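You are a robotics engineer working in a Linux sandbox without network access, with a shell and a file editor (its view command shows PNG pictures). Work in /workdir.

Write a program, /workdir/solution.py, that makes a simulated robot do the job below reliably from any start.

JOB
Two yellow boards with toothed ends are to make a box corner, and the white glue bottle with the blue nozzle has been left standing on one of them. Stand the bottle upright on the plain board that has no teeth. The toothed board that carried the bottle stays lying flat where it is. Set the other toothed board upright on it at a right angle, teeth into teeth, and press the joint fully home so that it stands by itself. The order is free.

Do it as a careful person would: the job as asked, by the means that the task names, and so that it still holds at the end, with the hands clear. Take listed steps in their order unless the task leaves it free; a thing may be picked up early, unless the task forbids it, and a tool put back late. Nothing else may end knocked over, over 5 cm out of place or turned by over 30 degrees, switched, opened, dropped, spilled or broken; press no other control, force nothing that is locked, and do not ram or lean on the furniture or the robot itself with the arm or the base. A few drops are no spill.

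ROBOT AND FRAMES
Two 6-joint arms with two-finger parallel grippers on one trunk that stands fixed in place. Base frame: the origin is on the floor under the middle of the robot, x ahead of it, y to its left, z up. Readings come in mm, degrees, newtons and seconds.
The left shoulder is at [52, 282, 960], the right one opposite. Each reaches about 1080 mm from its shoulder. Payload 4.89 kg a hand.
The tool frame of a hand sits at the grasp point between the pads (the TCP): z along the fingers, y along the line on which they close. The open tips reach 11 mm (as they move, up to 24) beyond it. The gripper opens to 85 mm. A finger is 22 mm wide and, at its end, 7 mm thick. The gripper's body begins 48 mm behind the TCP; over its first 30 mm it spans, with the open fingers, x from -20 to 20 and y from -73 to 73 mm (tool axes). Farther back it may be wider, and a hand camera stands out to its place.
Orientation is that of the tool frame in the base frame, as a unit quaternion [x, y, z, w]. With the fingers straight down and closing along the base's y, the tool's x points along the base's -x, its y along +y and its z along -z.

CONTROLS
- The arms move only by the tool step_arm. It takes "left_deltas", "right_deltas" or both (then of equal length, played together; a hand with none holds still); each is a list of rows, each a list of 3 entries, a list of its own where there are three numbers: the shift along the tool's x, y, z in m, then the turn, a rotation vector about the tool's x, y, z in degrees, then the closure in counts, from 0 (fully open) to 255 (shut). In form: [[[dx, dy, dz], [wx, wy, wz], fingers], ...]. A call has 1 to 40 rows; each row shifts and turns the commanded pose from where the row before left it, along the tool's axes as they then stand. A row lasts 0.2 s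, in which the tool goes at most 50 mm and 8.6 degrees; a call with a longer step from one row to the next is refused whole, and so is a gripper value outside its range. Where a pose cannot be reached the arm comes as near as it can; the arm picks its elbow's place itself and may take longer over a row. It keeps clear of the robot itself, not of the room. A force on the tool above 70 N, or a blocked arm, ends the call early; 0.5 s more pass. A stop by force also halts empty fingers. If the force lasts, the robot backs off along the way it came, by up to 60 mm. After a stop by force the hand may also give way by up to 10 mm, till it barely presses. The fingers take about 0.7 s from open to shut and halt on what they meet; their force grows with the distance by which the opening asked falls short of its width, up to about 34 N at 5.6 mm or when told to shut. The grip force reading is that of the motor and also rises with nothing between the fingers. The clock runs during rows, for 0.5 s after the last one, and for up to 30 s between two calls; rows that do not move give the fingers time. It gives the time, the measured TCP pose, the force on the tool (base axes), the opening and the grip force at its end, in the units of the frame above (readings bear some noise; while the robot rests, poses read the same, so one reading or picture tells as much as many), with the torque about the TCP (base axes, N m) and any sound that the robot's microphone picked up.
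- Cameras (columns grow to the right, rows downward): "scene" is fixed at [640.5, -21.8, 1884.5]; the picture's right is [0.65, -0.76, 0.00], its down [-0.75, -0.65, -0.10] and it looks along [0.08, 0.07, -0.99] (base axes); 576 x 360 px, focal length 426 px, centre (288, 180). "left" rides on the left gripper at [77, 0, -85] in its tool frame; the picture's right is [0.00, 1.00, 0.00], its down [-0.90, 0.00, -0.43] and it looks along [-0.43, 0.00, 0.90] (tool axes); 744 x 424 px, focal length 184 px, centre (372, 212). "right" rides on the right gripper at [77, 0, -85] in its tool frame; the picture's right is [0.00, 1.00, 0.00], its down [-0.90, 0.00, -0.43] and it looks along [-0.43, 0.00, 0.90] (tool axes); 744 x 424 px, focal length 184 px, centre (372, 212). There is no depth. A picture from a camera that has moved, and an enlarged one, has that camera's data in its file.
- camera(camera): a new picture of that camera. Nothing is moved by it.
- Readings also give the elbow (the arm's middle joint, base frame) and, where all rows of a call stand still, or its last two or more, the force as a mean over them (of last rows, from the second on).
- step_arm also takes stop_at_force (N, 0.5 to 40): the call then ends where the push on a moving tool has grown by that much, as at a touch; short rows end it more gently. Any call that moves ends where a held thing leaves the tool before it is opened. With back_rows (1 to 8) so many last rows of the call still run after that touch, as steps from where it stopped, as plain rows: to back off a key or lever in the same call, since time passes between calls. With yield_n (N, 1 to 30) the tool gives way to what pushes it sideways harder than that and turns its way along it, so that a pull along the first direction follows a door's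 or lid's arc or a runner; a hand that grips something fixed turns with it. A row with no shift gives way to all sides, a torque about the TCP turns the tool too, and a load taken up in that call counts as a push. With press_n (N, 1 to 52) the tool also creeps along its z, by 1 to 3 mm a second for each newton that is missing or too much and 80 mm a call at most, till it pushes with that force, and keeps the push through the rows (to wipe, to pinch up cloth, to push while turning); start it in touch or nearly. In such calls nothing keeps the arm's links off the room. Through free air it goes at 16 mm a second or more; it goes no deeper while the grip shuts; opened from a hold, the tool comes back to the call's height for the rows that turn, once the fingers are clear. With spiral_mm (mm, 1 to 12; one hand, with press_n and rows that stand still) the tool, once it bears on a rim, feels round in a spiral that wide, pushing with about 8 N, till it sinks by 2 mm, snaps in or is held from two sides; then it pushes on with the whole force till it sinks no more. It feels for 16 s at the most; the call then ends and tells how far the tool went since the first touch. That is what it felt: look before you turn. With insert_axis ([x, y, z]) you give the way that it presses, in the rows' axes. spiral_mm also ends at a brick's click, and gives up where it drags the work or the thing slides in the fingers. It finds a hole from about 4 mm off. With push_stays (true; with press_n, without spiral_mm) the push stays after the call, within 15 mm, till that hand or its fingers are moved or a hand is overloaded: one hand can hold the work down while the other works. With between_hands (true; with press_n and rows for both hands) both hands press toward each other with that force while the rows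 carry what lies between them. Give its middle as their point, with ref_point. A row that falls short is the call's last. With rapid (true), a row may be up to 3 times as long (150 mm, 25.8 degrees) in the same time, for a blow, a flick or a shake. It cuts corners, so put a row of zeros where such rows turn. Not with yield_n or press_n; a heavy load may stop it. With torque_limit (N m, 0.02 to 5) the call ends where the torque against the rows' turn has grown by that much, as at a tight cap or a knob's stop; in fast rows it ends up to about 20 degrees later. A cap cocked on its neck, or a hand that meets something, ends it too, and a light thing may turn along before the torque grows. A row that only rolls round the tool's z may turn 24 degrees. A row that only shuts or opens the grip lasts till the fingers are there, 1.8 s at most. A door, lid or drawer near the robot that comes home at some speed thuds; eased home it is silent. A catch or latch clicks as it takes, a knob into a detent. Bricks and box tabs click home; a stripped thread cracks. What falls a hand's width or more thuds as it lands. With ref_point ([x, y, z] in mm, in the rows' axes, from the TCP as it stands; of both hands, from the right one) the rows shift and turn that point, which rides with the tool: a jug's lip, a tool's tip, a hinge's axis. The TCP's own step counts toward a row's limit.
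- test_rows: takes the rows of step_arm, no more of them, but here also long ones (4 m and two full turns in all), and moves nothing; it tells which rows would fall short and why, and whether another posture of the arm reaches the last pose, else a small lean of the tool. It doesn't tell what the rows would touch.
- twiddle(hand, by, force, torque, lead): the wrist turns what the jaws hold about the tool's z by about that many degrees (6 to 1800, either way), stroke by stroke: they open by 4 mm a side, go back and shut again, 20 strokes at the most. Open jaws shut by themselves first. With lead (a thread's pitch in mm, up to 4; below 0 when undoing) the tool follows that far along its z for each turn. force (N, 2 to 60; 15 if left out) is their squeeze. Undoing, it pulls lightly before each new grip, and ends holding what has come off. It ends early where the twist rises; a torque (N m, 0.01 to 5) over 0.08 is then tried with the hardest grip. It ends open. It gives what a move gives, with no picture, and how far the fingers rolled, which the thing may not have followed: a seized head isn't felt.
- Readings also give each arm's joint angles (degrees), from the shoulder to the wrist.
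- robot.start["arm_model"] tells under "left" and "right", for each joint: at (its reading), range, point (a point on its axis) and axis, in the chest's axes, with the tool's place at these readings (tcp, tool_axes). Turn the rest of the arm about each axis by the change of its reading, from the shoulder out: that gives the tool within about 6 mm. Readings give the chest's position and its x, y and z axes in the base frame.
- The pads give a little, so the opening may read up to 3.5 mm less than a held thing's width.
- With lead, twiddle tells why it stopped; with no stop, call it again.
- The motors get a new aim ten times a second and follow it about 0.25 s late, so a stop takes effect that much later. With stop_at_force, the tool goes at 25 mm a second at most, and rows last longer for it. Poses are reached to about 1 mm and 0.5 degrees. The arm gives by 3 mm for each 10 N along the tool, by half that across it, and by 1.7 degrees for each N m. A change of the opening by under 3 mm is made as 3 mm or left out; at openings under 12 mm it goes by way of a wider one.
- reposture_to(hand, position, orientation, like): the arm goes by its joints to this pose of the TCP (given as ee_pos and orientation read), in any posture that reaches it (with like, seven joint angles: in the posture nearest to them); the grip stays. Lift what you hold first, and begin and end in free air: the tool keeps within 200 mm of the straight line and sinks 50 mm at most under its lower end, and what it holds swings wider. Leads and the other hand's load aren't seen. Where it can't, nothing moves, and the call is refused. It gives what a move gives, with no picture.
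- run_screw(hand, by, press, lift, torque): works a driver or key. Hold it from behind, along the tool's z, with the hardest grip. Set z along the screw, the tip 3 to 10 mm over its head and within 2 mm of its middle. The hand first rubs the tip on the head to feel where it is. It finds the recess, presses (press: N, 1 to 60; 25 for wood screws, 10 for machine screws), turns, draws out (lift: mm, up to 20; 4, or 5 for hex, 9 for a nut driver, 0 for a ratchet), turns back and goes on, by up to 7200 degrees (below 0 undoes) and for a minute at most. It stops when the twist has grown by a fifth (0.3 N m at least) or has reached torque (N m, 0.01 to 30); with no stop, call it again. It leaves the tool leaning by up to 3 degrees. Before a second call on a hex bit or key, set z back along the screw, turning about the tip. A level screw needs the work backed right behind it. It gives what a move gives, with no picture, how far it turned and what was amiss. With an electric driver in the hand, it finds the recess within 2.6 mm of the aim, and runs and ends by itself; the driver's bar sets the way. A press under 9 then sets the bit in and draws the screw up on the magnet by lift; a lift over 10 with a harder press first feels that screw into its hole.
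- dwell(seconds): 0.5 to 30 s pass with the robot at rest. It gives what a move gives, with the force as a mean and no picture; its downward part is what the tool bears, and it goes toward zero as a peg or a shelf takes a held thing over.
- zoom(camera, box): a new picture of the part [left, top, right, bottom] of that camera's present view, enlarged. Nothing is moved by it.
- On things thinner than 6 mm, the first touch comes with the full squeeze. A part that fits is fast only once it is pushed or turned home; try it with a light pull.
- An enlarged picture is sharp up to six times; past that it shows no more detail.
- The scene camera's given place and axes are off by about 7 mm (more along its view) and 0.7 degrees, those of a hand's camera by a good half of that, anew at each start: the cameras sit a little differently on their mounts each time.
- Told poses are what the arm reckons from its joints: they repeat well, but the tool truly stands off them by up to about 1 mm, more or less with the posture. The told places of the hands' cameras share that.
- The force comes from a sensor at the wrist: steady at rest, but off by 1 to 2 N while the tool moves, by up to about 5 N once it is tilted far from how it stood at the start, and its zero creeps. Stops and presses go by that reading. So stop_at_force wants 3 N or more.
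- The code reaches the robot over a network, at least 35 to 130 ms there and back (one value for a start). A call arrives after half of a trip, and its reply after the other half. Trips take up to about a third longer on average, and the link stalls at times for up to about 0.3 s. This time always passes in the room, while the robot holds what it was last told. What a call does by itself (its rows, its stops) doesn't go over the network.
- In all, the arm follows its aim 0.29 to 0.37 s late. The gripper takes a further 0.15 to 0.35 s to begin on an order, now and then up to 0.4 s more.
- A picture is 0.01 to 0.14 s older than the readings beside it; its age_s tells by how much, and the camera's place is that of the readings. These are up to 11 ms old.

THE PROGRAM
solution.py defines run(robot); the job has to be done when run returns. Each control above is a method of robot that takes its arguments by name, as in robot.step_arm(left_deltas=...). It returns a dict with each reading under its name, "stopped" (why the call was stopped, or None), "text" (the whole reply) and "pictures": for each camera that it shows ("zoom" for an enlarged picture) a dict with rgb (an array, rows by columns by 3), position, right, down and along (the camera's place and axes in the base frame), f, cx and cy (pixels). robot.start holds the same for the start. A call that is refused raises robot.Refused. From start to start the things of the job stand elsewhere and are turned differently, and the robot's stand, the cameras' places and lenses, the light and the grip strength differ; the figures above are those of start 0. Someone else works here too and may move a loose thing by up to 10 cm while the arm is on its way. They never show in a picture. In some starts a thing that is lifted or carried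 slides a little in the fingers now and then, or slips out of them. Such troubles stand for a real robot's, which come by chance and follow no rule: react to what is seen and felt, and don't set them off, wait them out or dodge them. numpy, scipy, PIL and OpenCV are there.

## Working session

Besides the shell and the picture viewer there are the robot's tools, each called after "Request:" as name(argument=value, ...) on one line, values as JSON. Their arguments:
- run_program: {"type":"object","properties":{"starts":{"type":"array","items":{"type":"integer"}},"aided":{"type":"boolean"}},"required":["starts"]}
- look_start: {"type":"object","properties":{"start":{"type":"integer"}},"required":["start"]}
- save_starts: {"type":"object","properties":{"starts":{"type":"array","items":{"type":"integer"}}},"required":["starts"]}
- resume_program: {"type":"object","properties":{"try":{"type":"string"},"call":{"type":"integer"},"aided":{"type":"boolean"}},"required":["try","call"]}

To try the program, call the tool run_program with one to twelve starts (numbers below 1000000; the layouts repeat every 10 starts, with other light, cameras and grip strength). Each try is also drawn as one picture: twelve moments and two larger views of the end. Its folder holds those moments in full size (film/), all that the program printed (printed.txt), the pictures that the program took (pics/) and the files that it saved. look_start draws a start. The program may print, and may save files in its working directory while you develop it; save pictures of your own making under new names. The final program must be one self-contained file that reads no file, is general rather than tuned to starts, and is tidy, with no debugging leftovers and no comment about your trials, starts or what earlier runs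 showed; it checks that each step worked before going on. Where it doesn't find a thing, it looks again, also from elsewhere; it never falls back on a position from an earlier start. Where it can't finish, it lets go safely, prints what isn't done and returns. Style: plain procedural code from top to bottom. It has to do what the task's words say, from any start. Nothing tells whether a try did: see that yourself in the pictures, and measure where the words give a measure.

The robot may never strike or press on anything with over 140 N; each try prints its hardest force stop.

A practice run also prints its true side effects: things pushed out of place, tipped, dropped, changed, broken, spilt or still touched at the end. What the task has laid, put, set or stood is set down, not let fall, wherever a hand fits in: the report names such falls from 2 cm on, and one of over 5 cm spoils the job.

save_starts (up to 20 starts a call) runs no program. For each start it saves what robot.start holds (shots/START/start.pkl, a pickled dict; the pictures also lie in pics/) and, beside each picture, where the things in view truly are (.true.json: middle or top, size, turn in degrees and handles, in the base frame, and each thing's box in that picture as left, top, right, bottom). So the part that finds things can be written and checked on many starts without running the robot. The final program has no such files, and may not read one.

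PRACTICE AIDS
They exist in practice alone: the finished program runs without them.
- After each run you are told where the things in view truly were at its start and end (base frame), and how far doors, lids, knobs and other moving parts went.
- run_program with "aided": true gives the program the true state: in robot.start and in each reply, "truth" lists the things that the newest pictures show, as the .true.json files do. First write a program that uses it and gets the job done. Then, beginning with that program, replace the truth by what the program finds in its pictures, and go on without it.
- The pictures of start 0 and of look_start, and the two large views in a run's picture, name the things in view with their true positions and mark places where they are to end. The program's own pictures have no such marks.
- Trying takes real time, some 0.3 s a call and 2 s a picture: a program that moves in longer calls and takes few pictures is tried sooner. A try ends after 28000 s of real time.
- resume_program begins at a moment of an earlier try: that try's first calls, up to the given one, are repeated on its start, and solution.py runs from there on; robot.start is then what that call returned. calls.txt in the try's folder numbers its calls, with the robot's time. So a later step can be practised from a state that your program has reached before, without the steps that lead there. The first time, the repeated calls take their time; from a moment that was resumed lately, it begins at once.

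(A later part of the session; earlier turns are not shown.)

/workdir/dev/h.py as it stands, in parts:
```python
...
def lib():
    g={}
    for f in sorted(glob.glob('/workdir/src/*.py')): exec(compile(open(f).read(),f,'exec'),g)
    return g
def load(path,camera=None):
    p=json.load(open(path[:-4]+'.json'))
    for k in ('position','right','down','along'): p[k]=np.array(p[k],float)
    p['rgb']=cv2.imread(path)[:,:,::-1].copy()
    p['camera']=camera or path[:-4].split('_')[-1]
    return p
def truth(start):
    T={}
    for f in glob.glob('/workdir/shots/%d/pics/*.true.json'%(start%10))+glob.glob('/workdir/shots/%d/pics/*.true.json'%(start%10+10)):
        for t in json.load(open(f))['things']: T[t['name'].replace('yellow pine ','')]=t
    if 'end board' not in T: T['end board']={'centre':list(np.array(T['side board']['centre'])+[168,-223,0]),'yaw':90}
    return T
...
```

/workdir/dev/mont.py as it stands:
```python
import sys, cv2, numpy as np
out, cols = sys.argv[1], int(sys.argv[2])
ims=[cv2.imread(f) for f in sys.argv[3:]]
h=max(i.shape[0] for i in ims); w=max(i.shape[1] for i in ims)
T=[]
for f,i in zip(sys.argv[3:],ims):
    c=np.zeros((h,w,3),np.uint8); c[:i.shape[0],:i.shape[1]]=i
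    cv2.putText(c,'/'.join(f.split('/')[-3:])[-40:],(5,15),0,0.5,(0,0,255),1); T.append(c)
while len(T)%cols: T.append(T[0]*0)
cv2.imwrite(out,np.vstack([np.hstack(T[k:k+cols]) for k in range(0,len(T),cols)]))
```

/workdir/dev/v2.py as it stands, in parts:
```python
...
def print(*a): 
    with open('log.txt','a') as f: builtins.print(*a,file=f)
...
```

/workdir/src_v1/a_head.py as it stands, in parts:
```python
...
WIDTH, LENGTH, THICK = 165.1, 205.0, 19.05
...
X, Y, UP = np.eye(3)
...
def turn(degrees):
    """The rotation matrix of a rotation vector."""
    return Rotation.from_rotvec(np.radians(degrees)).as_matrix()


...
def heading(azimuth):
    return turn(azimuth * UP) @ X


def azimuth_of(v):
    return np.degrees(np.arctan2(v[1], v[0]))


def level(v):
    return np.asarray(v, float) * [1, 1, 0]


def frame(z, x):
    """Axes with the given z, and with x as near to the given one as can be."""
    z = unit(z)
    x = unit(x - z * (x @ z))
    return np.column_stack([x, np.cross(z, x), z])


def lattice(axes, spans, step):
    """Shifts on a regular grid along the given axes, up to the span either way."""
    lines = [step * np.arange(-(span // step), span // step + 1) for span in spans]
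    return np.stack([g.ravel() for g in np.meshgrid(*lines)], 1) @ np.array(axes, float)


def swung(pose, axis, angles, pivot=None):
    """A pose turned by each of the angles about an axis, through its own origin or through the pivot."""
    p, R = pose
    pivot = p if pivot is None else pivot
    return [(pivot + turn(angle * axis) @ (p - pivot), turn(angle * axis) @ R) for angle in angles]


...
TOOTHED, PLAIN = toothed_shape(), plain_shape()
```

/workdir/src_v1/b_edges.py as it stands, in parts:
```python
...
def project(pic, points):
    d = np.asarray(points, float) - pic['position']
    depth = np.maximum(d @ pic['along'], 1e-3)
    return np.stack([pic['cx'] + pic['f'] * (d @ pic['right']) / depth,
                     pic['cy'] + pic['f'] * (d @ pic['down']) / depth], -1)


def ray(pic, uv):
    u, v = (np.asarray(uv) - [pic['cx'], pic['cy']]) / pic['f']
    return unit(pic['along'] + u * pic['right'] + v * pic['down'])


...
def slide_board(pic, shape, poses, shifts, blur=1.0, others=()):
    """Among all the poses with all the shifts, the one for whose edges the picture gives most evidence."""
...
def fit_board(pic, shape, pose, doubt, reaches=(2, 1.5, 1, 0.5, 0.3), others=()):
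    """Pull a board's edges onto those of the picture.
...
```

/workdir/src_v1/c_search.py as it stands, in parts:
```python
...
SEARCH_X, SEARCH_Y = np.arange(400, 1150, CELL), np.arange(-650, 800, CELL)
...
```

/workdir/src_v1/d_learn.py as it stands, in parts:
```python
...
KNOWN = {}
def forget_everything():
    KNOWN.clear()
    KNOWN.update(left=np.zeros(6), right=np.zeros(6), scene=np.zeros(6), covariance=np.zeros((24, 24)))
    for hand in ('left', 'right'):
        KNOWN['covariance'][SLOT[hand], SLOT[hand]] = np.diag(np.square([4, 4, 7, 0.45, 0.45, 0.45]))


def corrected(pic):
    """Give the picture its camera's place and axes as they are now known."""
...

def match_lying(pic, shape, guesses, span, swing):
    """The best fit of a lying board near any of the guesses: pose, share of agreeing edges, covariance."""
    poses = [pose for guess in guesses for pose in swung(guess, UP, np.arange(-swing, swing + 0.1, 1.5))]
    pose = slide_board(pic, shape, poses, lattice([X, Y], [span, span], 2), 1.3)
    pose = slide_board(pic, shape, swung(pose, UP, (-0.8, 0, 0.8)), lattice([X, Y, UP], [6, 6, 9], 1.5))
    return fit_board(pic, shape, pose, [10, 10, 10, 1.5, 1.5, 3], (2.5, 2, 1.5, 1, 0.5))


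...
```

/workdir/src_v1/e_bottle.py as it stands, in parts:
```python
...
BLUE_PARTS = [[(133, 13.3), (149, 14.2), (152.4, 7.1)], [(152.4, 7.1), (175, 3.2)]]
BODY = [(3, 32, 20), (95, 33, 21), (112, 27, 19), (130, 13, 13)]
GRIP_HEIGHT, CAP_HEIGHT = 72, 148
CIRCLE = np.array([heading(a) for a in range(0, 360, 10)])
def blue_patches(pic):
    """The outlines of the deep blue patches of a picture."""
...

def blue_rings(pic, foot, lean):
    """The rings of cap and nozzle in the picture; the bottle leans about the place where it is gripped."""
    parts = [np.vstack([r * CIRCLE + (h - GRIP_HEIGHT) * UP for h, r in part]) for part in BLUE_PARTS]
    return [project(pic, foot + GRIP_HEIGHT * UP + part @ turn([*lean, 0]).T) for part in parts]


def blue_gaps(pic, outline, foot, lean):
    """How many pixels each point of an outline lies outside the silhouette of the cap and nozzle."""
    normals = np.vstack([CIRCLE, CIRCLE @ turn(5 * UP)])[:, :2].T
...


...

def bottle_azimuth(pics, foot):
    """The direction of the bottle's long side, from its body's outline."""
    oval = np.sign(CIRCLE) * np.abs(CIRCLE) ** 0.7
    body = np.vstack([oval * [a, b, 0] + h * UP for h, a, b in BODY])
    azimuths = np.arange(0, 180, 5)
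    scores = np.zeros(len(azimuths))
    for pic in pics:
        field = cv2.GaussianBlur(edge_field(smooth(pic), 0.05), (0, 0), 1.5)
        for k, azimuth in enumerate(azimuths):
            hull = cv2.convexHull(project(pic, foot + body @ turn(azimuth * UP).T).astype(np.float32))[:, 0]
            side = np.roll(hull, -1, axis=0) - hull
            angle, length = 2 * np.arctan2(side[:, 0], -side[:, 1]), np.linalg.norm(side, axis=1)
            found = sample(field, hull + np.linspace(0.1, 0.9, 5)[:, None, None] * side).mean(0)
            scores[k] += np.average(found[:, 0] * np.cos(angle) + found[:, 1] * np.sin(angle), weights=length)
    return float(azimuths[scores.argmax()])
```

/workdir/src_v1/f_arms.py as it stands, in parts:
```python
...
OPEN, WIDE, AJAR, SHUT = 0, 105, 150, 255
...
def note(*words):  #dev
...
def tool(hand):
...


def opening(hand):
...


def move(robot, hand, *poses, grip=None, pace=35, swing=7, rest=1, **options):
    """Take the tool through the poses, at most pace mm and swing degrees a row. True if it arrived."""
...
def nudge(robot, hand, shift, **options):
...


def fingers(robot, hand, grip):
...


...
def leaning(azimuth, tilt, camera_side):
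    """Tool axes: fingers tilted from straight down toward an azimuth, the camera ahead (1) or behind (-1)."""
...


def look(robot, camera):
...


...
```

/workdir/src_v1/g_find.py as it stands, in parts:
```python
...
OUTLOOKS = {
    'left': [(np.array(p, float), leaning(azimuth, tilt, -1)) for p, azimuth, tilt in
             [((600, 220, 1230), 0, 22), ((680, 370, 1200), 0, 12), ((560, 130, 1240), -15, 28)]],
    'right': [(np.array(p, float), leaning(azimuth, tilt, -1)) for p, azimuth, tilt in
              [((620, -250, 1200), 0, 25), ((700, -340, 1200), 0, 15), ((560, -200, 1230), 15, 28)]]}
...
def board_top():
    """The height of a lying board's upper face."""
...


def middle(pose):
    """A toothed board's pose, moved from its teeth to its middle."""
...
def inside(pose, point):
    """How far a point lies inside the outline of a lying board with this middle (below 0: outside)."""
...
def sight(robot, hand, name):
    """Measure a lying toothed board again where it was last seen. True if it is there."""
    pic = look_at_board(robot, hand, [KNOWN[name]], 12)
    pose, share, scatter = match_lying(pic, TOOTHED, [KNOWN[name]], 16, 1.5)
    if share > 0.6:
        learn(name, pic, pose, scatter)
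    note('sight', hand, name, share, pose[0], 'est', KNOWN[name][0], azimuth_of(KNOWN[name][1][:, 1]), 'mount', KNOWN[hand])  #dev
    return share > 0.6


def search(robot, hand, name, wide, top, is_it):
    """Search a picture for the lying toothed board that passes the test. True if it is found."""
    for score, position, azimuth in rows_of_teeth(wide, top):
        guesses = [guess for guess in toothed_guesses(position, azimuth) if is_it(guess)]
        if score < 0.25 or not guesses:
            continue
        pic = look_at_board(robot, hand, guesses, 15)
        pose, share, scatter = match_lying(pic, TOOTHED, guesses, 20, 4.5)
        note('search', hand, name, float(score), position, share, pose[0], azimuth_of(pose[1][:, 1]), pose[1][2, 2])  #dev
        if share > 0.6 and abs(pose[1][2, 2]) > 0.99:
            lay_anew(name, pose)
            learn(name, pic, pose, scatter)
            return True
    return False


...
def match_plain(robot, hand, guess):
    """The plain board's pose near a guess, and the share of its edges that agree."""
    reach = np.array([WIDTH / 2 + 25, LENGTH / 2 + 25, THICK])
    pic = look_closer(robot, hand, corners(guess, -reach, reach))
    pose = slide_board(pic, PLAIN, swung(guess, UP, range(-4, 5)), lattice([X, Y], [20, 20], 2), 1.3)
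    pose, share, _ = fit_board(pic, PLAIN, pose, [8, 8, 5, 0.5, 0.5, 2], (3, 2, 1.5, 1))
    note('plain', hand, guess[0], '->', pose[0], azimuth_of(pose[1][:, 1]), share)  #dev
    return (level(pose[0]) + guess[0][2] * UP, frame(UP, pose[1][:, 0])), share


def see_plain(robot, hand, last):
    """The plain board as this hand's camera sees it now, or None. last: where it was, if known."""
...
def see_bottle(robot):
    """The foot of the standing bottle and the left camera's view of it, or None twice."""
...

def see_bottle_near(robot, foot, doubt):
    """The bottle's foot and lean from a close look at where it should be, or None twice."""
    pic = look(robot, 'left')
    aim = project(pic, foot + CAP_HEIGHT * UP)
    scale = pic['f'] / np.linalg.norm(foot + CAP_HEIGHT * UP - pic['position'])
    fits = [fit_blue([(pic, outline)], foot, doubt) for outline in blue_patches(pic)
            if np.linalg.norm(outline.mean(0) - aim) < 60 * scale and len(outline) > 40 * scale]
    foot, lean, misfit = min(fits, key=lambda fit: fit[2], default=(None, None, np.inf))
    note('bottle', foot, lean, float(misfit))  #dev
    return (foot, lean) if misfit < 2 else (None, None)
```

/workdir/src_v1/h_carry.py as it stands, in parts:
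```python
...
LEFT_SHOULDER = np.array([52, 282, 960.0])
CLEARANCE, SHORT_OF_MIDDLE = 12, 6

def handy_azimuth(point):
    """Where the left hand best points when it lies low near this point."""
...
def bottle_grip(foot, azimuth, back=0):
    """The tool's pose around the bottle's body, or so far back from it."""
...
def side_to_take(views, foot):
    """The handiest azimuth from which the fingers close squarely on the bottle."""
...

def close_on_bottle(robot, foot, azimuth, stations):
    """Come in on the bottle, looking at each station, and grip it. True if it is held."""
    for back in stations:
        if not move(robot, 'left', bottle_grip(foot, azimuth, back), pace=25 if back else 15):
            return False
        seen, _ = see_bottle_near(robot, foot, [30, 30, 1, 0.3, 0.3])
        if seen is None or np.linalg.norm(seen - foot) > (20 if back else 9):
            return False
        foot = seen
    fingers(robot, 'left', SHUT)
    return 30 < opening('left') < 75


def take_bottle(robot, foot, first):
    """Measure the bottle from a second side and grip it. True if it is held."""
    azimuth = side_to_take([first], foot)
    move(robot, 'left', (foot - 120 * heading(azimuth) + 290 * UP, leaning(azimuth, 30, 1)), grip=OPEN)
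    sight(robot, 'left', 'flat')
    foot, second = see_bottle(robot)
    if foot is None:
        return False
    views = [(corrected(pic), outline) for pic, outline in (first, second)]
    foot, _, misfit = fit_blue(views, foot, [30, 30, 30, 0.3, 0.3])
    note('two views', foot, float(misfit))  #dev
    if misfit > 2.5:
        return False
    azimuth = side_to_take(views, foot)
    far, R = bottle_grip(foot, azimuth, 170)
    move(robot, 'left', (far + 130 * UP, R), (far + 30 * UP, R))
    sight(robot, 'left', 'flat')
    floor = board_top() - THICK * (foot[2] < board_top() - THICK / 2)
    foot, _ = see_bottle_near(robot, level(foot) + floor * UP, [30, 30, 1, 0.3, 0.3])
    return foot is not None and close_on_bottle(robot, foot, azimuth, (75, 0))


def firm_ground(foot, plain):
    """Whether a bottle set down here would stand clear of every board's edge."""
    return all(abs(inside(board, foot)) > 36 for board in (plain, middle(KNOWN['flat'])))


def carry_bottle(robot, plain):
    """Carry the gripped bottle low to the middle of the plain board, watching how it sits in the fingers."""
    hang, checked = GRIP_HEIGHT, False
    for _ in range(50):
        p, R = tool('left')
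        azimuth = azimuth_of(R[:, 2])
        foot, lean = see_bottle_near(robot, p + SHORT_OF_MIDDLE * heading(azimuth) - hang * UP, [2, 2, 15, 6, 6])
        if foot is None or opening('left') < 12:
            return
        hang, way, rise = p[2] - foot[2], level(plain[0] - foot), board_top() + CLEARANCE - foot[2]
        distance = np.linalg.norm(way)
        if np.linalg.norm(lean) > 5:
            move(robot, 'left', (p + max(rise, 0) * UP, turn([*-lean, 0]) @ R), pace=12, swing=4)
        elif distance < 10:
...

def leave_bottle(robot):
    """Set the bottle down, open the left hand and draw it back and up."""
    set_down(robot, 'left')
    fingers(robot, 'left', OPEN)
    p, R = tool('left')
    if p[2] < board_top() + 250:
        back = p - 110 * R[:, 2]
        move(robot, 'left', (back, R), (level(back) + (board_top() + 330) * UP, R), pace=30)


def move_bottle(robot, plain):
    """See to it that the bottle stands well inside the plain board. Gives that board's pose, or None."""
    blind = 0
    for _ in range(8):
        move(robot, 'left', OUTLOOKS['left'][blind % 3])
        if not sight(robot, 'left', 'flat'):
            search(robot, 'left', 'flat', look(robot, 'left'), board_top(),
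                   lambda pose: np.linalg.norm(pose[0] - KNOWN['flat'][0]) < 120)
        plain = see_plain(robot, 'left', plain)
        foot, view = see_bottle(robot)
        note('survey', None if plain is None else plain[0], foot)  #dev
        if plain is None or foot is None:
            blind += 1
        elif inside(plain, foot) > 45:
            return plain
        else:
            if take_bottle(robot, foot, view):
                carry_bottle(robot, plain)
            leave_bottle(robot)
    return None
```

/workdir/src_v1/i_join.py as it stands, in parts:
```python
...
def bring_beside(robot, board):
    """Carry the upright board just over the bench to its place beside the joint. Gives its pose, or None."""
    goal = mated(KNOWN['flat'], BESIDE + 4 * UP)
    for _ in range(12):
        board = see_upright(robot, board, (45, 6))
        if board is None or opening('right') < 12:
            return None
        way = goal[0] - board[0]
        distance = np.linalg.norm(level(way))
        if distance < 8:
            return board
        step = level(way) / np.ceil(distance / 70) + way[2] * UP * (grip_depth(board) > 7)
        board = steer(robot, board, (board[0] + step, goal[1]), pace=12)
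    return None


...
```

```bash
cd /workdir && sed -n '8,95p' runs/016_start32/log.txt | sed -e 's/ off \[[^]]*\] \[[^]]*\]//' | cut -c1-135; grep " plain " runs/016_start{26,28,35,36,31}/log.txt | cut -c1-150
```

```text
   8.6 sight left flat 0.86 [745.13, -105.37, 872.25] est [745.37, -104.97, 872.2] -90.35 mount [0.0, -0.02, -0.03, -0.25, 0.02, 0.03]
   8.6 plain left [810.0, 480.0, 872.2] -> [810.75, 480.09, 872.39] 107.3 0.96
   8.6 survey [810.75, 480.09, 872.2] [763.22, 23.64, 877.49]
  14.3 move left [763.2, 143.9, 1166.7] F [-0.3, 0.4, 0.5] w 85.0 
  14.3 sight left flat 0.96 [747.94, -108.21, 876.4] est [748.88, -105.74, 873.37] -90.29 mount [-0.61, 2.36, 1.94, -0.32, 0.0, -0.01]
  14.3 two views [761.14, 26.22, 883.44] 1.09
  17.4 move left [760.6, 192.1, 1044.6] F [-0.6, 0.8, 0.5] w 85.0 
  17.4 sight left flat 0.8 [749.89, -108.48, 876.31] est [747.49, -103.7, 878.51] -90.05 mount [0.56, 3.99, -3.31, -0.35, 0.15, -0.19]
  17.4 bottle [760.63, 29.06, 888.41] [-0.02, 0.03] 0.66
  19.5 move left [760.4, 105.2, 985.0] F [-0.8, 0.8, 0.7] w 85.0 
  19.5 bottle [760.02, 33.43, 888.94] [-0.01, 0.04] 0.4
  21.4 move left [760.3, 39.5, 961.4] F [-0.9, 1.0, 0.5] w 85.0 
  21.4 bottle [759.79, 32.06, 887.79] [0.0, 0.17] 0.22
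  24.0 move left [760.4, 39.8, 961.5] F [-0.6, 1.1, 0.5] w 41.3 
  24.0 bottle [760.43, 32.49, 887.75] [0.41, 0.17] 0.25
  25.4 move left [760.4, 39.6, 973.1] F [-0.8, 0.9, -2.6] w 41.3 
  25.4 bottle [760.39, 32.26, 899.91] [0.42, 0.18] 0.25
  27.1 move left [764.1, 76.9, 973.4] F [-1.2, 0.6, -2.3] w 41.3 
  27.1 bottle [764.54, 69.59, 899.92] [0.49, 0.21] 0.26
  28.9 move left [768.0, 114.2, 973.6] F [-0.8, 0.6, -2.2] w 41.3 
  28.9 bottle [768.78, 107.33, 899.79] [0.88, 0.08] 0.26
  30.7 move left [771.3, 151.2, 974.8] F [-0.7, 0.3, -2.2] w 41.3 
  30.7 bottle [772.57, 145.2, 900.84] [1.79, 0.09] 0.23
  32.4 move left [775.2, 187.9, 974.6] F [-0.5, -0.6, 3.2] w 41.3 
  32.4 bottle [774.41, 181.62, 868.97] [12.08, 5.56] 1.29
  34.2 move left [775.5, 188.6, 1004.2] F [-0.7, 0.3, -1.8] w 41.3 
  34.2 bottle [775.95, 182.37, 901.45] [5.11, 1.45] 1.51
  35.6 move left [775.4, 188.7, 1004.1] F [-0.4, 0.5, -2.1] w 41.3 
  35.6 bottle [775.85, 182.16, 903.19] [1.49, 0.34] 1.73
  38.9 move left [775.0, 188.8, 971.6] F [-0.3, 0.3, 0.4] w 41.3 stopped in row 13 (left hand): the force on the tool changed by as muc
  40.6 move left [774.6, 188.2, 971.6] F [-0.7, 0.4, 0.8] w 85.0 
  42.0 move left [775.4, 188.7, 942.8] F [-0.7, 0.7, 0.4] w 85.0 
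  42.0 bottle [777.37, 191.62, 867.4] [0.04, -0.41] 1.88
  43.0 move left [775.3, 188.5, 942.6] F [-1.0, 0.8, 0.7] w 85.0 
  46.3 move left [753.8, 287.9, 1218.8] F [-0.7, 0.8, 0.4] w 85.0 
  51.0 move left [600.6, 220.7, 1229.9] F [0.0, -0.4, -0.1] w 85.0 
  51.0 sight left flat 0.89 [747.98, -103.89, 878.25] est [747.49, -103.69, 878.46] -90.08 mount [0.55, 4.09, -3.35, -0.34, 0.15, -0.16
  51.0 plain left [810.75, 480.09, 872.2] -> [810.87, 481.63, 877.82] 107.55 0.97
  51.0 survey [810.87, 481.63, 872.2] None
  53.2 move left [679.3, 370.4, 1199.2] F [-0.3, -0.1, 0.3] w 85.0 
  53.2 sight left flat 0.87 [747.63, -104.46, 879.21] est [747.55, -103.8, 878.29] -90.11 mount [0.23, 4.08, -3.18, -0.34, 0.18, -0.12]
  53.2 plain left [810.87, 481.63, 872.2] -> [810.64, 481.38, 878.03] 107.56 0.96
  53.2 survey [810.64, 481.38, 872.2] [783.92, 142.29, 875.82]
  57.8 move left [753.6, 257.8, 1165.8] F [-0.7, 0.9, 0.0] w 85.0 
  57.8 sight left flat 0.92 [746.87, -103.22, 878.8] est [747.39, -103.72, 878.65] -90.07 mount [0.49, 3.55, -3.48, -0.38, 0.16, -0.18]
  57.8 two views [788.98, 135.71, 868.85] 1.39
  60.9 move left [760.3, 299.2, 1029.4] F [-0.9, 0.7, 0.6] w 85.0 
  60.9 sight left flat 0.69 [747.92, -103.92, 878.92] est [747.37, -103.58, 878.86] -90.05 mount [0.51, 3.56, -3.74, -0.4, 0.18, -0.18]
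  60.9 bottle [789.55, 135.96, 868.36] [-0.01, -0.02] 1.01
  63.1 move left [775.5, 211.4, 965.3] F [-1.0, 1.1, 0.7] w 85.0 
  63.1 bottle [788.82, 139.36, 869.73] [0.03, 0.01] 0.53
  65.0 move left [788.8, 145.3, 942.3] F [-0.8, 0.6, 0.6] w 85.0 
  65.0 bottle [788.71, 139.42, 869.09] [0.07, 0.03] 0.27
  67.6 move left [788.7, 145.5, 942.2] F [-0.9, 0.6, 0.5] w 41.3 
  67.6 bottle [789.77, 139.49, 869.24] [0.17, 0.14] 0.26
  69.8 move left [788.8, 145.5, 973.3] F [-0.7, 0.5, -2.5] w 41.3 
  69.8 bottle [789.12, 140.59, 875.92] [2.55, 1.47] 0.55
  71.4 move left [789.0, 145.0, 966.2] F [-0.8, 0.9, 0.5] w 41.3 stopped in row 5 (left hand): the force on the tool changed by as much
  72.8 move left [788.9, 145.0, 966.3] F [-0.6, 0.8, 0.8] w 85.0 
  74.1 move left [787.3, 146.8, 941.3] F [-0.6, 0.8, 0.8] w 85.0 
  74.1 bottle [789.83, 138.88, 869.33] [0.02, 0.12] 0.23
  76.5 move left [787.2, 146.7, 941.6] F [-0.6, 0.8, 3.5] w 41.3 
  76.5 bottle [789.11, 140.71, 869.39] [1.51, -0.05] 0.25
  78.0 move left [787.3, 146.4, 971.4] F [-0.9, 0.7, -2.4] w 41.3 
  78.0 bottle [789.28, 139.91, 899.35] [1.11, -0.15] 0.24
  79.8 move left [789.4, 184.8, 972.7] F [-0.6, 0.3, -2.3] w 41.3 
  79.8 bottle [791.1, 178.39, 900.57] [0.92, 0.18] 0.23
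  81.6 move left [791.7, 222.2, 972.9] F [-0.9, 0.1, -2.1] w 41.3 
  81.6 bottle [793.81, 216.75, 895.37] [1.42, -0.16] 0.27
  82.8 move left [791.8, 222.1, 977.2] F [-0.5, 0.6, -2.3] w 41.3 
  82.8 bottle [794.02, 216.65, 899.68] [1.43, -0.16] 0.27
  84.5 move left [793.9, 260.3, 978.2] F [-0.7, 0.5, -2.2] w 41.3 
  84.5 bottle [796.34, 254.66, 900.77] [1.37, 0.07] 0.28
  86.3 move left [796.1, 297.8, 977.6] F [-0.7, 0.2, -2.2] w 41.3 
  86.3 bottle [798.12, 291.51, 900.17] [0.77, 0.57] 0.26
  88.0 move left [798.9, 335.7, 977.1] F [-0.9, 0.1, -1.8] w 41.3 
  88.0 bottle [801.41, 330.07, 899.67] [1.24, 0.6] 0.27
  89.8 move left [800.5, 373.2, 978.5] F [-0.6, -0.2, -1.8] w 41.3 
  89.8 bottle [802.24, 365.93, 901.02] [0.49, 1.5] 0.57
  91.6 move left [802.6, 411.2, 977.8] F [-0.9, 0.4, -1.9] w 41.3 
  91.6 bottle [805.48, 405.2, 900.38] [1.0, 0.83] 0.37
  93.3 move left [805.2, 449.9, 978.0] F [-0.8, 0.0, -2.1] w 41.3 
  93.3 bottle [804.73, 444.96, 899.76] [2.38, 3.37] 1.03
  95.1 move left [809.9, 486.0, 978.1] F [-1.1, 0.0, -2.1] w 41.3 
  95.1 bottle [810.17, 479.4, 901.1] [0.62, 3.16] 1.48
  95.1 plain right [810.64, 481.38, 872.2] -> [808.93, 499.32, 871.34] 107.63 0.73
  97.2 move left [810.5, 485.8, 965.8] F [-0.8, 0.3, 1.1] w 41.3 stopped in row 7 (left hand): the force on the tool changed by as much
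  98.9 move left [810.5, 485.8, 965.7] F [-0.9, 0.1, 0.9] w 85.0 
runs/016_start26/log.txt:   8.1 plain left [700.0, 242.0, 873.07] -> [709.6, 248.21, 873.69] 124.56 0.19
runs/016_start26/log.txt:   8.1 plain left [868.0, 334.0, 873.07] -> [867.37, 332.23, 873.26] 108.88 0.68
runs/016_start26/log.txt:   8.1 plain left [850.0, 350.0, 873.07] -> [867.51, 332.34, 873.11] 108.89 0.67
runs/016_start26/log.txt:  39.2 plain right [867.37, 332.23, 873.07] -> [867.33, 325.13, 874.41] 108.88 0.86
runs/016_start26/log.txt:  50.9 plain left [867.37, 332.23, 873.07] -> [868.66, 329.14, 873.17] 108.68 0.68
runs/016_start28/log.txt:   8.4 plain left [828.0, 318.0, 870.9] -> [827.06, 318.25, 871.22] -128.01 0.89
runs/016_start28/log.txt:  36.1 plain right [827.06, 318.25, 870.9] -> [824.83, 329.91, 870.99] -127.88 0.47
runs/016_start28/log.txt:  36.1 plain right [726.0, -162.0, 878.79] -> [727.54, -160.02, 878.04] 179.99 0.47
runs/016_start28/log.txt:  36.1 plain right [928.0, 74.0, 878.79] -> [929.18, 73.64, 878.37] 179.95 0.5
runs/016_start28/log.txt:  36.1 plain right [824.0, 328.0, 878.79] -> [819.67, 322.48, 877.42] -127.86 0.86
runs/016_start28/log.txt:  50.7 plain left [827.06, 318.25, 870.9] -> [825.19, 317.86, 872.31] -127.92 0.67
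runs/016_start35/log.txt:   8.5 plain left [724.0, 252.0, 871.4] -> [724.49, 253.19, 871.15] 89.23 0.51
runs/016_start35/log.txt:   8.5 plain left [890.0, 190.0, 871.4] -> [889.2, 189.18, 871.42] 179.87 0.44
runs/016_start35/log.txt:   8.5 plain left [750.0, 260.0, 871.4] -> [748.4, 252.73, 871.28] -91.36 0.94
runs/016_start35/log.txt:  44.0 plain right [748.4, 252.73, 871.4] -> [755.5, 251.34, 875.81] -91.4 0.88
runs/016_start35/log.txt:  55.5 plain left [748.4, 252.73, 871.4] -> [744.94, 254.87, 878.21] -91.22 0.88
runs/016_start36/log.txt:   7.9 plain left [848.0, 332.0, 883.06] -> [856.07, 334.51, 882.9] 109.18 0.7
runs/016_start36/log.txt:   7.9 plain left [594.0, 644.0, 883.06] -> [594.23, 658.62, 883.52] 90.15 0.38
runs/016_start36/log.txt:   7.9 plain left [856.0, 322.0, 883.06] -> [855.93, 334.44, 883.1] 109.16 0.69
runs/016_start36/log.txt:  39.1 plain right [856.07, 334.51, 883.06] -> [865.62, 326.9, 877.84] 109.11 0.85
runs/016_start36/log.txt:  51.0 plain left [856.07, 334.51, 883.06] -> [863.17, 330.79, 879.68] 108.93 0.71
runs/016_start31/log.txt:   8.9 plain left [806.0, 260.0, 867.65] -> [806.38, 261.62, 867.38] 178.45 0.96
runs/016_start31/log.txt:  40.0 plain right [806.38, 261.62, 867.65] -> [803.84, 271.53, 865.7] 178.31 0.69
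runs/016_start31/log.txt:  51.6 plain left [806.38, 261.62, 867.65] -> [804.29, 261.97, 867.78] 178.4 0.62
```

```bash
cd /workdir/runs/016_start32/pics; ls *.png | sed -n '18,45p' | tr '\n' ' '; grep -n "" ../calls.txt | sed -n '28,52p' | tr '\n' ';'
```

```text
025_left.png 027_left.png 030_left.png 032_left.png 034_left.png 036_left.png 039_left.png 041_left.png 043_left.png 045_left.png 050_left.png 055_zoom.png 056_zoom.png 057_left.png 060_zoom.png 061_zoom.png 062_left.png 063_zoom.png 066_zoom.png 067_left.png 068_zoom.png 070_zoom.png 071_left.png 074_left.png 076_left.png 078_left.png 081_left.png 085_left.png 28:28 25.4 s camera;29:29 27.1 s step_arm;30:30 27.2 s camera;31:31 28.9 s step_arm;32:32 29.0 s camera;33:33 30.7 s step_arm;34:34 30.7 s camera;35:35 32.4 s step_arm;36:36 32.5 s camera;37:37 34.2 s step_arm;38:38 34.3 s camera;39:39 35.6 s step_arm;40:40 35.6 s camera;41:41 38.9 s step_arm;42:42 40.6 s step_arm;43:43 42.0 s step_arm;44:44 42.1 s camera;45:45 43.0 s step_arm;46:46 46.3 s step_arm;47:47 51.0 s step_arm;48:48 51.0 s zoom;49:49 51.2 s zoom;50:50 51.3 s camera;51:51 53.2 s step_arm;52:52 53.3 s zoom;
```

```bash
cd /workdir/runs/016_start32/pics; python3 ../../../dev/mont.py /workdir/m.png 2 039_left.png 041_left.png 045_left.png 050_left.png 057_left.png 062_left.png
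```

```text
(no output)
```

View /workdir/m.png

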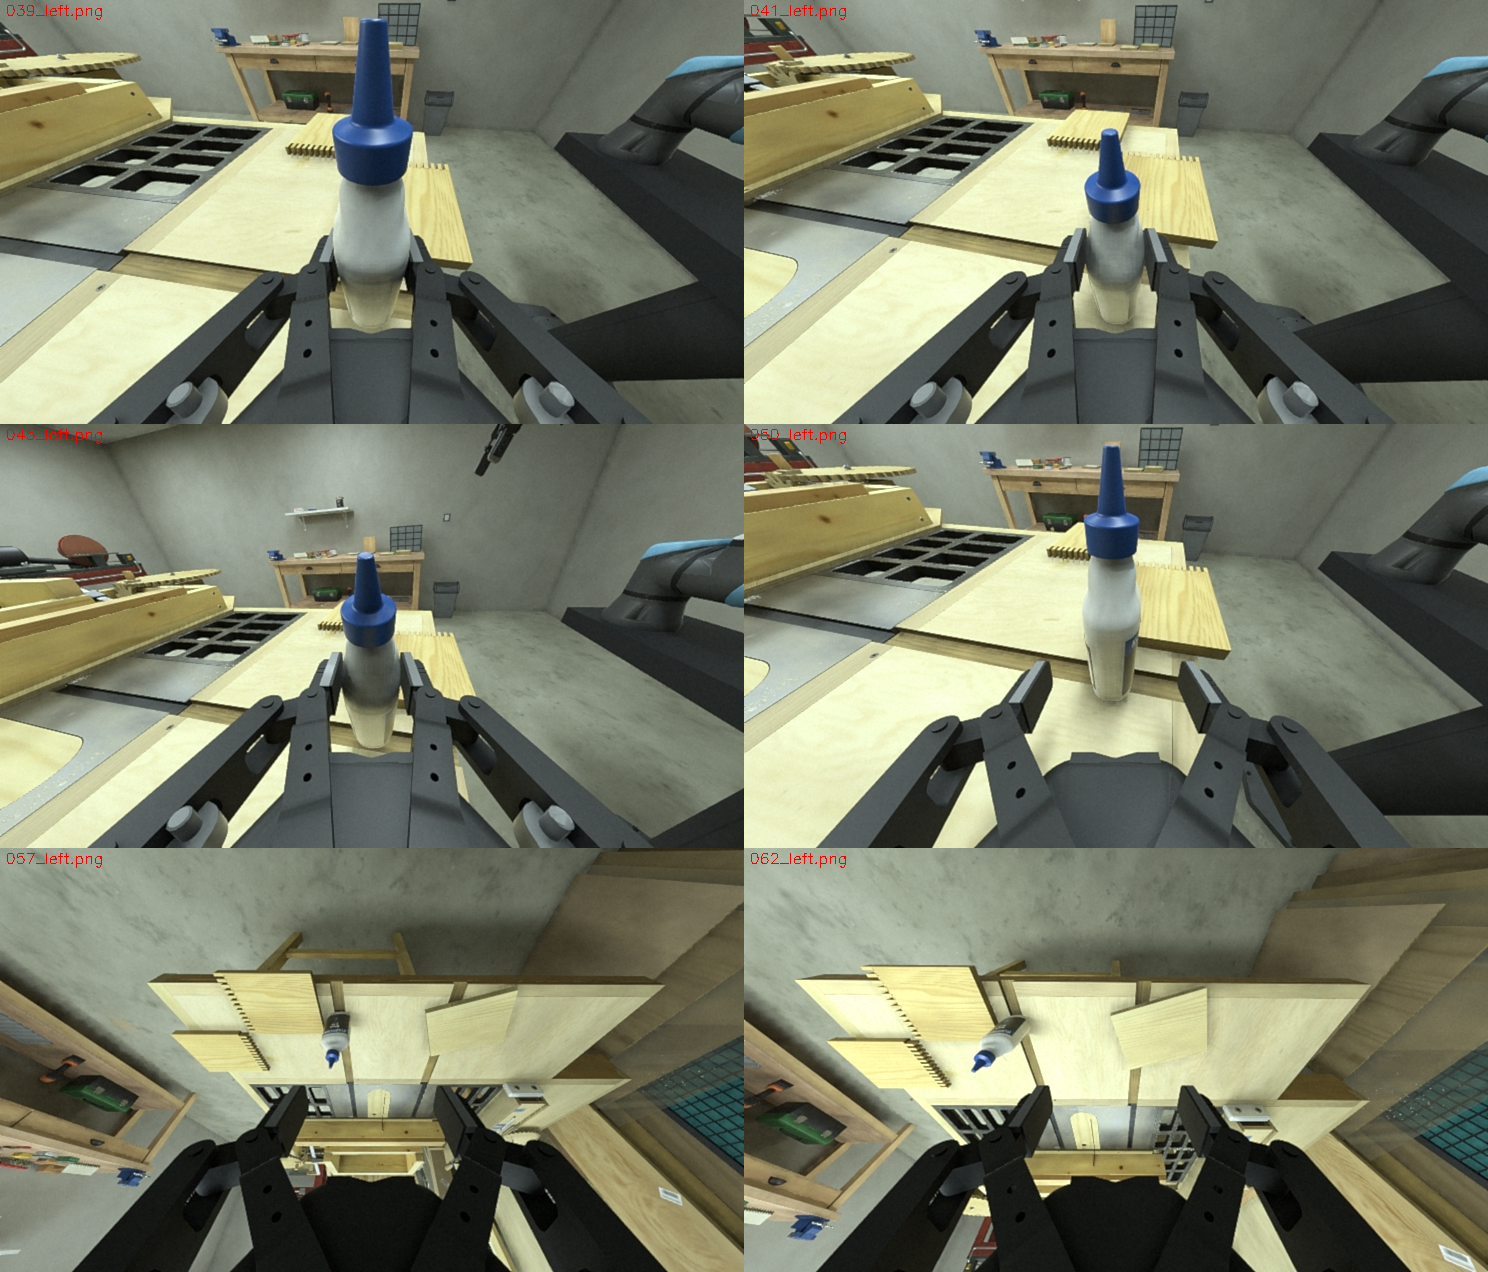

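```bash
cd /workdir && python3 - <<'E'
s=open('src/e_bottle.py').read()
i=s.index('def blue_rings'); j=s.index('def bottle_azimuth')
s=s[:i]+'''def blue_gaps(pic, outline, foot):
    """How many pixels each point of an outline lies outside the silhouette of the cap and nozzle."""
    normals = np.vstack([CIRCLE, CIRCLE @ turn(5 * UP)])[:, :2].T
    parts = [project(pic, foot + np.vstack([r * CIRCLE + h * UP for h, r in part])) for part in BLUE_PARTS]
    return np.minimum(*[(outline @ normals - (rings @ normals).max(0)).max(1) for rings in parts]) + INSET


def foot_by_size(pic, outline):
    """A rough foot of the bottle, from the direction and the width of its cap."""
    width = min(cv2.minAreaRect(outline.astype(np.float32))[1]) + 2 * INSET
    way = ray(pic, outline.mean(0))
    return pic['position'] + way * pic['f'] * 28.4 / width / (way @ pic['along']) - CAP_HEIGHT * UP


def fit_blue(views, foot, doubt):
    """The foot, near a guess, that explains blue outlines given as (picture, outline); and the misfit.

    The misfit is 1 where the outlines are as far off as can be put up with.
    """
    views = [(pic, outline[outline[:, 1] > 2]) for pic, outline in views]

    def misses(place):
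        gaps = [blue_gaps(pic, outline, place) * np.sqrt(min(1, 25 / len(outline))) for pic, outline in views]
        return np.concatenate([*gaps, (place - foot) / doubt])

    fits = [least_squares(misses, start, max_nfev=40) for start in (foot, foot_by_size(*views[-1]))]
    place = min(fits, key=lambda fit: fit.cost).x
    pixels = [pic['f'] / np.linalg.norm(place + CAP_HEIGHT * UP - pic['position']) for pic, _ in views]
    return place, max(np.sqrt(np.mean(blue_gaps(pic, outline, place) ** 2)) / (1 + 1.5 * scale)
                      for (pic, outline), scale in zip(views, pixels))


def spot_bottle(pic, floor):
    """The foot of the bottle, if the picture shows it upright at about this height; and its view."""
    best = (1, None, None)
    for outline in blue_patches(pic):
        way = ray(pic, outline.mean(0))
        reach = (floor + CAP_HEIGHT - pic['position'][2]) / min(way[2], -1e-3)
        foot = pic['position'] + reach * way - CAP_HEIGHT * UP
        on_bench = SEARCH_X[0] < foot[0] < SEARCH_X[-1] and SEARCH_Y[0] < foot[1] < SEARCH_Y[-1]
        if on_bench and np.linalg.norm(foot_by_size(pic, outline) - foot) < 0.4 * reach:
            foot, misfit = fit_blue([(pic, outline)], foot, [50, 50, 1])
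            if misfit < best[0]:
                best = (misfit, foot, (pic, outline))
    return best[1:]


'''+s[j:]
s=s.replace("GRIP_HEIGHT, CAP_HEIGHT = 72, 148","CAP_HEIGHT = 148\nINSET = 1.2  # pixels by which a patch's outline lies inside the thing's true edge")
open('src/e_bottle.py','w').write(s)

s=open('src/g_find.py').read()
i=s.index('def see_bottle_near')
s=s[:i]+'''def see_bottle_near(robot, foot, doubt):
    """The bottle's foot from a close look at where it should be, or None."""
    pic = look(robot, 'left')
    fits = [fit_blue([(pic, outline)], foot, doubt) for outline in blue_patches(pic)
            if np.linalg.norm(foot_by_size(pic, outline) - foot) < 90]
    foot, misfit = min(fits, key=lambda fit: fit[1], default=(None, np.inf))
    note('bottle', foot, float(misfit))  #dev
    return foot if misfit < 1 else None
'''
s=s.replace('''    pose, share, scatter = match_lying(pic, TOOTHED, [KNOWN[name]], 16, 1.5)
''','''    pose, share, scatter = match_lying(pic, [KNOWN[name], turned_over(KNOWN[name])], 16, 1.5)
''').replace("match_lying(pic, TOOTHED, guesses, 20, 4.5)","match_lying(pic, guesses, 20, 4.5)")
s=s.replace("azimuth_of(KNOWN[name][1][:, 1]), 'mount'","azimuth_of(KNOWN[name][1][:, 1]), pose[1][2, 2], 'mount'")
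s=s.replace('''    reach = np.array([WIDTH / 2 + 25, LENGTH / 2 + 25, THICK])
''','''    height = (board_top() - THICK / 2) * UP
    guess, reach = (level(guess[0]) + height, guess[1]), np.array([WIDTH / 2 + 25, LENGTH / 2 + 25, THICK])
''').replace("(level(pose[0]) + guess[0][2] * UP,","(level(pose[0]) + height,")
open('src/g_find.py','w').write(s)

s=open('src/d_learn.py').read()
i=s.index('def match_lying')
s=s[:i]+'''def match_lying(pic, guesses, span, swing):
    """The best fit of a lying toothed board near any of the guesses: pose, share of agreeing edges, covariance."""
    fits = []
    for guess in guesses:
        poses = swung(guess, UP, np.arange(-swing, swing + 0.1, 1.5))
        pose = slide_board(pic, TOOTHED, poses, lattice([X, Y], [span, span], 2), 1.3)
        pose = slide_board(pic, TOOTHED, swung(pose, UP, (-0.8, 0, 0.8)), lattice([X, Y, UP], [9, 9, 12], 1.5))
        fits.append(fit_board(pic, TOOTHED, pose, [10, 10, 10, 1.5, 1.5, 3], (2.5, 2, 1.5, 1, 0.5)))
    note('   shares', [round(float(fit[1]), 2) for fit in fits])  #dev
    return max(fits, key=lambda fit: fit[1])


def turned_over(pose):
    """A toothed board in the same outline with its other face up, teeth and gaps changing places."""
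    return pose[0], pose[1] * [-1, 1, -1]


def toothed_guesses(position, azimuth):
    """The four ways a toothed board can lie with its teeth in this row."""
    poses = [(position, frame(UP, way * heading(azimuth))) for way in (1, -1)]
    return poses + [turned_over(pose) for pose in poses]
'''
open('src/d_learn.py','w').write(s)

s=open('src/h_carry.py').read()
s=s.replace("CLEARANCE, SHORT_OF_MIDDLE = 12, 6","GRIP_HEIGHT, SHORT_OF_MIDDLE, CLEARANCE = 72, 6, 12")
i=s.index('def close_on_bottle'); j=s.index('def leave_bottle')
s=s[:i]+'''def take_bottle(robot, foot, first):
    """Measure the bottle from a second side, come in on it step by step and grip it. True if it is held."""
    azimuth = side_to_take([first], foot)
    move(robot, 'left', (foot - 120 * heading(azimuth) + 290 * UP, leaning(azimuth, 30, 1)), grip=OPEN)
    sight(robot, 'left', 'flat')
    foot, second = see_bottle(robot)
    if foot is None:
        return False
    views = [(corrected(pic), outline) for pic, outline in (first, second)]
    foot, misfit = fit_blue(views, foot, [30, 30, 30])
    note('two views', foot, float(misfit))  #dev
    if misfit > 1:
        return False
    azimuth, on_bench = side_to_take(views, foot), foot[2] < board_top() - THICK / 2
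    far, R = bottle_grip(foot, azimuth, 170)
    move(robot, 'left', (far + 130 * UP, R), (far + 30 * UP, R))
    sight(robot, 'left', 'flat')
    foot = level(foot) + (board_top() - THICK * on_bench) * UP
    for back, leeway in ((None, 30), (75, 20), (0, 9)):
        if back is not None and not move(robot, 'left', bottle_grip(foot, azimuth, back), pace=20):
            return False
        seen = see_bottle_near(robot, foot, [30, 30, 1])
        if seen is None or np.linalg.norm(seen - foot) > leeway:
            return False
        foot = seen
    fingers(robot, 'left', SHUT)
    return 30 < opening('left') < 75


def firm_ground(foot, plain):
    """Whether the bottle would keep standing if it were set down here, and not tip over a board's edge."""
    room = max(inside(board, foot) for board in (plain, middle(KNOWN['flat'])))
    return room > 16 or room < -36 or foot[2] < board_top() - 14


def carry_bottle(robot, plain):
    """Carry the gripped bottle low to the middle of the plain board, or until it has slid in the fingers."""
    slid, checked = np.zeros(3), False
    for _ in range(40):
        p, R = tool('left')
        azimuth = azimuth_of(R[:, 2])
        seat = p + SHORT_OF_MIDDLE * heading(azimuth) - GRIP_HEIGHT * UP
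        foot = see_bottle_near(robot, seat + slid, [20, 20, 20])
        if foot is None or opening('left') < 12:
            return
        slid, way, rise = foot - seat, level(plain[0] - foot), board_top() + CLEARANCE - foot[2]
        distance = np.linalg.norm(way)
        if np.linalg.norm(slid) > 18 and firm_ground(foot, plain):
            return
        if distance < 10:
            seen = None if checked else see_plain(robot, 'right', plain)
            if seen is None or np.linalg.norm(seen[0] - plain[0]) < 25:
                return
            plain, checked = seen, True
        elif rise > 4:
            nudge(robot, 'left', rise * UP, pace=12)
        else:
            part = 1 / np.ceil(distance / 35)
            Q = turn(part * np.clip(handy_azimuth(plain[0]) - azimuth, -distance / 4, distance / 4) * UP)
            move(robot, 'left', (foot + part * way + Q @ (p - foot) + rise * UP, Q @ R), pace=12)


'''+s[j:]
s=s.replace("for _ in range(8):\n        move(robot, 'left', OUTLOOKS","for _ in range(12):\n        move(robot, 'left', OUTLOOKS")
open('src/h_carry.py','w').write(s)
E
cat > dev/t11.py <<'E'
from h import *
g=lib(); g['note']=lambda *a:None; globals().update({k:v for k,v in g.items() if not k.startswith('__')})
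forget_everything()
for run in sorted(glob.glob('/workdir/runs/01[56]_*')):
    f=sorted(glob.glob(run+'/pics/*left.png'))[1]
    pic=corrected(load(f)); s=int(run.split('start')[1]); tr=np.array(truth(s)['glue bottle']['centre'])*[1,1,0]+[0,0,889]
    foot,view=spot_bottle(pic,890)
    print(run[-11:],None if foot is None else (foot-tr, round(fit_blue([view],foot,[50,50,1])[1],2), foot_by_size(*view)-tr))
KNOWN['left']=np.array([0.56, 3.99, -3.31, -0.35, 0.15, -0.19]); R='/workdir/runs/016_start32/pics/'
for n,foot,d in (('039',(772,145,900),20),('041',(775,182,901),20),('043',(775,182,901),20),('045',(775,182,901),20),('050',(775,182,869),1)):
    pic=corrected(load(R+n+'_left.png')); foot=np.array(foot,float)
    print(n,[(foot_by_size(pic,o),fit_blue([(pic,o)],foot,[20,20,d])) for o in blue_patches(pic) if np.linalg.norm(foot_by_size(pic,o)-foot)<90])
print(spot_bottle(corrected(load(R+'057_left.png')),883)[0])
E
cd dev; python3 t11.py
```

```text
015_start20 (array([0.31, 0.74, 0.32]), np.float64(0.54), array([-13.25,  12.54,  15.57]))
015_start22 (array([ 0.62, -5.93,  0.88]), np.float64(0.27), array([-22.49,  11.26,  21.8 ]))
015_start23 (array([6.05, 4.01, 0.21]), np.float64(0.57), array([3.11, 6.41, 3.12]))
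015_start24 (array([-4.  , -4.38,  0.73]), np.float64(0.34), array([-32.54,  38.5 ,  43.05]))
016_start25 (array([  6.21, -12.38,   0.67]), np.float64(0.36), array([-41.03,  41.12,  52.06]))
016_start26 (array([1.55, 2.76, 0.27]), np.float64(0.63), array([ 23.62,  -8.03, -24.11]))
016_start27 (array([ 2.07, -5.74,  0.95]), np.float64(0.22), array([-32.31,  25.43,  39.55]))
016_start28 (array([-3.12,  3.32,  0.6 ]), np.float64(0.36), array([-11.18,   7.13,   6.4 ]))
016_start29 (array([-6.67,  1.82,  0.62]), np.float64(0.34), array([-22.64,  16.37,  19.43]))
016_start30 (array([-0.51, -4.8 ,  0.67]), np.float64(0.35), array([-26.52,  18.58,  29.81]))
016_start31 (array([-0.83, 14.3 ,  0.65]), np.float64(0.36), array([-41.75,  57.88,  46.75]))
016_start32 (array([-10.42,   3.81,   0.53]), np.float64(0.41), array([-12.04,   4.91,   2.59]))
016_start33 (array([ 7.42, -2.86,  0.96]), np.float64(0.23), array([-29.8 ,  29.68,  42.38]))
016_start34 (array([0.56, 1.65, 0.39]), np.float64(0.49), array([-35.08,  52.66,  51.62]))
016_start35 (array([-5.28,  4.16,  0.61]), np.float64(0.38), array([-37.35,  39.69,  36.69]))
016_start36 (array([-0.04,  1.62,  0.64]), np.float64(0.36), array([ 3.78, -0.62, -4.39]))
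039 [(array([773.34, 137.21, 906.62]), (array([772.68, 142.94, 900.82]), np.float64(0.1295696200010551)))]
041 [(array([780.91, 169.46, 870.08]), (array([781.78, 166.73, 867.25]), np.float64(0.7933680750747724)))]
043 [(array([776.73, 180.25, 903.38]), (array([777.97, 175.19, 900.9 ]), np.float64(0.7929263067079263)))]
045 [(array([775.38, 183.95, 903.49]), (array([776.35, 179.94, 903.1 ]), np.float64(0.8658190966496654)))]
050 [(array([787.97, 142.17, 874.94]), (array([788.54, 139.67, 868.81]), np.float64(0.18009768478470128)))]
[776.06 141.49 882.46]
```

```bash
cd /workdir/dev && cat > t12.py <<'E'
from h import *
g=lib(); g['note']=lambda *a:None; globals().update({k:v for k,v in g.items() if not k.startswith('__')})
forget_everything()
def gaps(pic,outline,foot,lean):
    normals = np.vstack([CIRCLE, CIRCLE @ turn(5 * UP)])[:, :2].T
    parts = [project(pic, foot + CAP_HEIGHT*UP+np.vstack([r * CIRCLE + (h-CAP_HEIGHT) * UP for h, r in part])@turn([*lean,0]).T) for part in BLUE_PARTS]
    return np.minimum(*[(outline @ normals - (rings @ normals).max(0)).max(1) for rings in parts]) + INSET
def fit(pic):
    o=max(blue_patches(pic),key=len); o=o[o[:,1]>2]; f=foot_by_size(pic,o)
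    r=least_squares(lambda s:np.r_[gaps(pic,o,s[:3],s[3:])*np.sqrt(25/len(o)),s[3:]/15],np.r_[f,0,0])
    return r.x,np.sqrt(np.mean(gaps(pic,o,r.x[:3],r.x[3:])**2))
KNOWN['left']=np.array([0.56, 3.99, -3.31, -0.35, 0.15, -0.19]); R='/workdir/runs/016_start32/pics/'
for n in ('030','036','039','041','043','045','050'): print(n,*fit(corrected(load(R+n+'_left.png'))))
forget_everything()
for run in sorted(glob.glob('/workdir/runs/01[56]_*')):
    F=sorted(glob.glob(run+'/pics/*left.png'))[8:19]
    print(run[-11:],' '.join('%.0f/%.0f(%.1f)'%(*x[3:],m) for x,m in [fit(corrected(load(f))) for f in F]))
E
python3 t12.py
```

```text
030 [760.61  32.05 887.73  -1.33   0.54] 0.6590177141784854
036 [768.88 106.2  899.79   0.07   0.05] 0.6847096272553709
039 [772.71 142.83 900.8    1.87   0.09] 0.6050054687007429
041 [781.7  165.89 867.05  15.46   6.45] 2.717424671627038
043 [777.78 175.97 901.38   5.88   1.63] 2.932512492776335
045 [776.34 179.89 903.07  -0.13   0.08] 3.252907167654333
050 [788.55 139.63 868.81  -0.3    0.16] 0.6163851968024526
015_start20 -3/1(0.7) -2/1(0.7) -3/1(0.8) -2/1(0.9) -3/1(1.1) -3/0(1.3) -3/1(1.6) -4/0(1.9) -5/1(2.8) -4/2(3.5) -5/17(1.9)
015_start22 1/0(0.8) 1/0(0.8) 1/0(0.8) 1/0(0.9) 1/0(0.8) 1/0(0.7) -1/0(0.7) 0/0(0.6) -0/0(0.6) -1/-0(0.8) -1/-0(1.2)
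015_start23 -1/0(0.5) -0/0(0.6) -0/0(0.6) 0/0(0.7) 1/0(0.7) 2/0(0.7) 2/0(0.8) -0/0(0.9) -0/0(0.9) -10/21(1.8)
015_start24 -1/-0(0.6) -1/-0(0.6) -0/-0(0.5) 0/-0(0.5) 0/-0(0.5) 1/-0(0.6) 1/0(0.6) 1/0(0.6) 1/0(0.6) 1/0(0.7) 1/-0(0.8)
016_start25 -3/1(1.1) -2/1(1.0) -3/1(1.0) -3/1(1.3) -3/1(1.5) -3/1(1.7) -3/1(1.9) -2/1(2.4) -4/1(2.9) 10/-2(1.7)
016_start26 -2/1(0.7) -2/1(0.7) -2/1(0.7) 1/0(0.9) 3/0(0.9) 3/1(0.8) 3/1(0.8) 4/1(0.9) 3/0(0.9) -9/21(1.8)
016_start27 2/1(0.9) 2/1(0.7) 3/1(0.7) 2/0(0.9) 2/0(0.9) 2/1(0.9) 2/1(0.8) 3/1(0.8) 3/1(0.7) 4/1(0.7) 4/1(0.7)
016_start28 -0/-0(0.5) -0/-0(0.5) -1/-0(0.6) 0/-0(0.6) 0/-0(0.5) 2/-0(0.5) 2/-0(0.6) 2/-0(0.6) 2/0(0.6) 11/-2(1.6)
016_start29 2/1(0.8) 3/1(0.8) 2/1(0.8) 2/1(0.7) 1/1(0.7) -3/-0(0.8) -4/-0(0.8) -3/1(2.1) -3/1(1.7) -4/1(2.4) -4/0(2.6)
016_start30 1/0(1.5) 0/0(1.4) 0/0(1.6) 0/0(1.6) -5/0(2.3) -5/0(2.8) -8/1(4.6) -8/2(4.8) -8/1(5.0) -8/1(4.9) 11/-1(1.7)
016_start31 -0/0(0.5) -0/0(0.5) -0/0(0.5) -0/0(0.5) 1/0(0.6) 2/0(0.5) 2/-0(0.6) 2/0(0.6) 1/0(0.6) 1/0(0.6) 11/-1(1.6)
016_start32 -2/0(0.7) -2/0(0.7) -2/0(0.7) -0/-0(0.7) 2/-0(0.6) 15/6(2.7) 6/1(2.9) -0/-0(3.3) -1/-0(0.6) 10/-2(1.6) -10/23(2.6)
016_start33 -0/0(0.6) 3/1(0.6) 2/1(0.6) 3/1(0.8) 3/1(0.8) 2/1(0.8) 3/1(0.9) 3/1(0.9) 3/2(0.9) 4/2(0.9) 7/-0(1.7)
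016_start34 -2/1(0.7) -1/1(0.7) -1/1(0.7) -1/1(0.7) -1/1(0.8) -1/1(0.8) 2/1(0.9) 2/1(0.9) -1/1(1.2) -1/1(1.2) -4/1(2.7)
016_start35 -1/1(0.6) 0/1(1.1) -0/1(1.0) 1/1(1.2) 1/1(1.3) 1/1(1.4) 0/1(1.8) 2/2(1.8) 2/2(1.8) -1/1(1.7) -3/-0(3.4)
016_start36 1/1(0.7) 2/1(0.7) 2/1(0.6) 1/1(0.8) 1/1(0.8) 1/1(0.7) 1/1(0.7) 1/1(0.8) -0/1(0.9) 11/-1(1.7)
```

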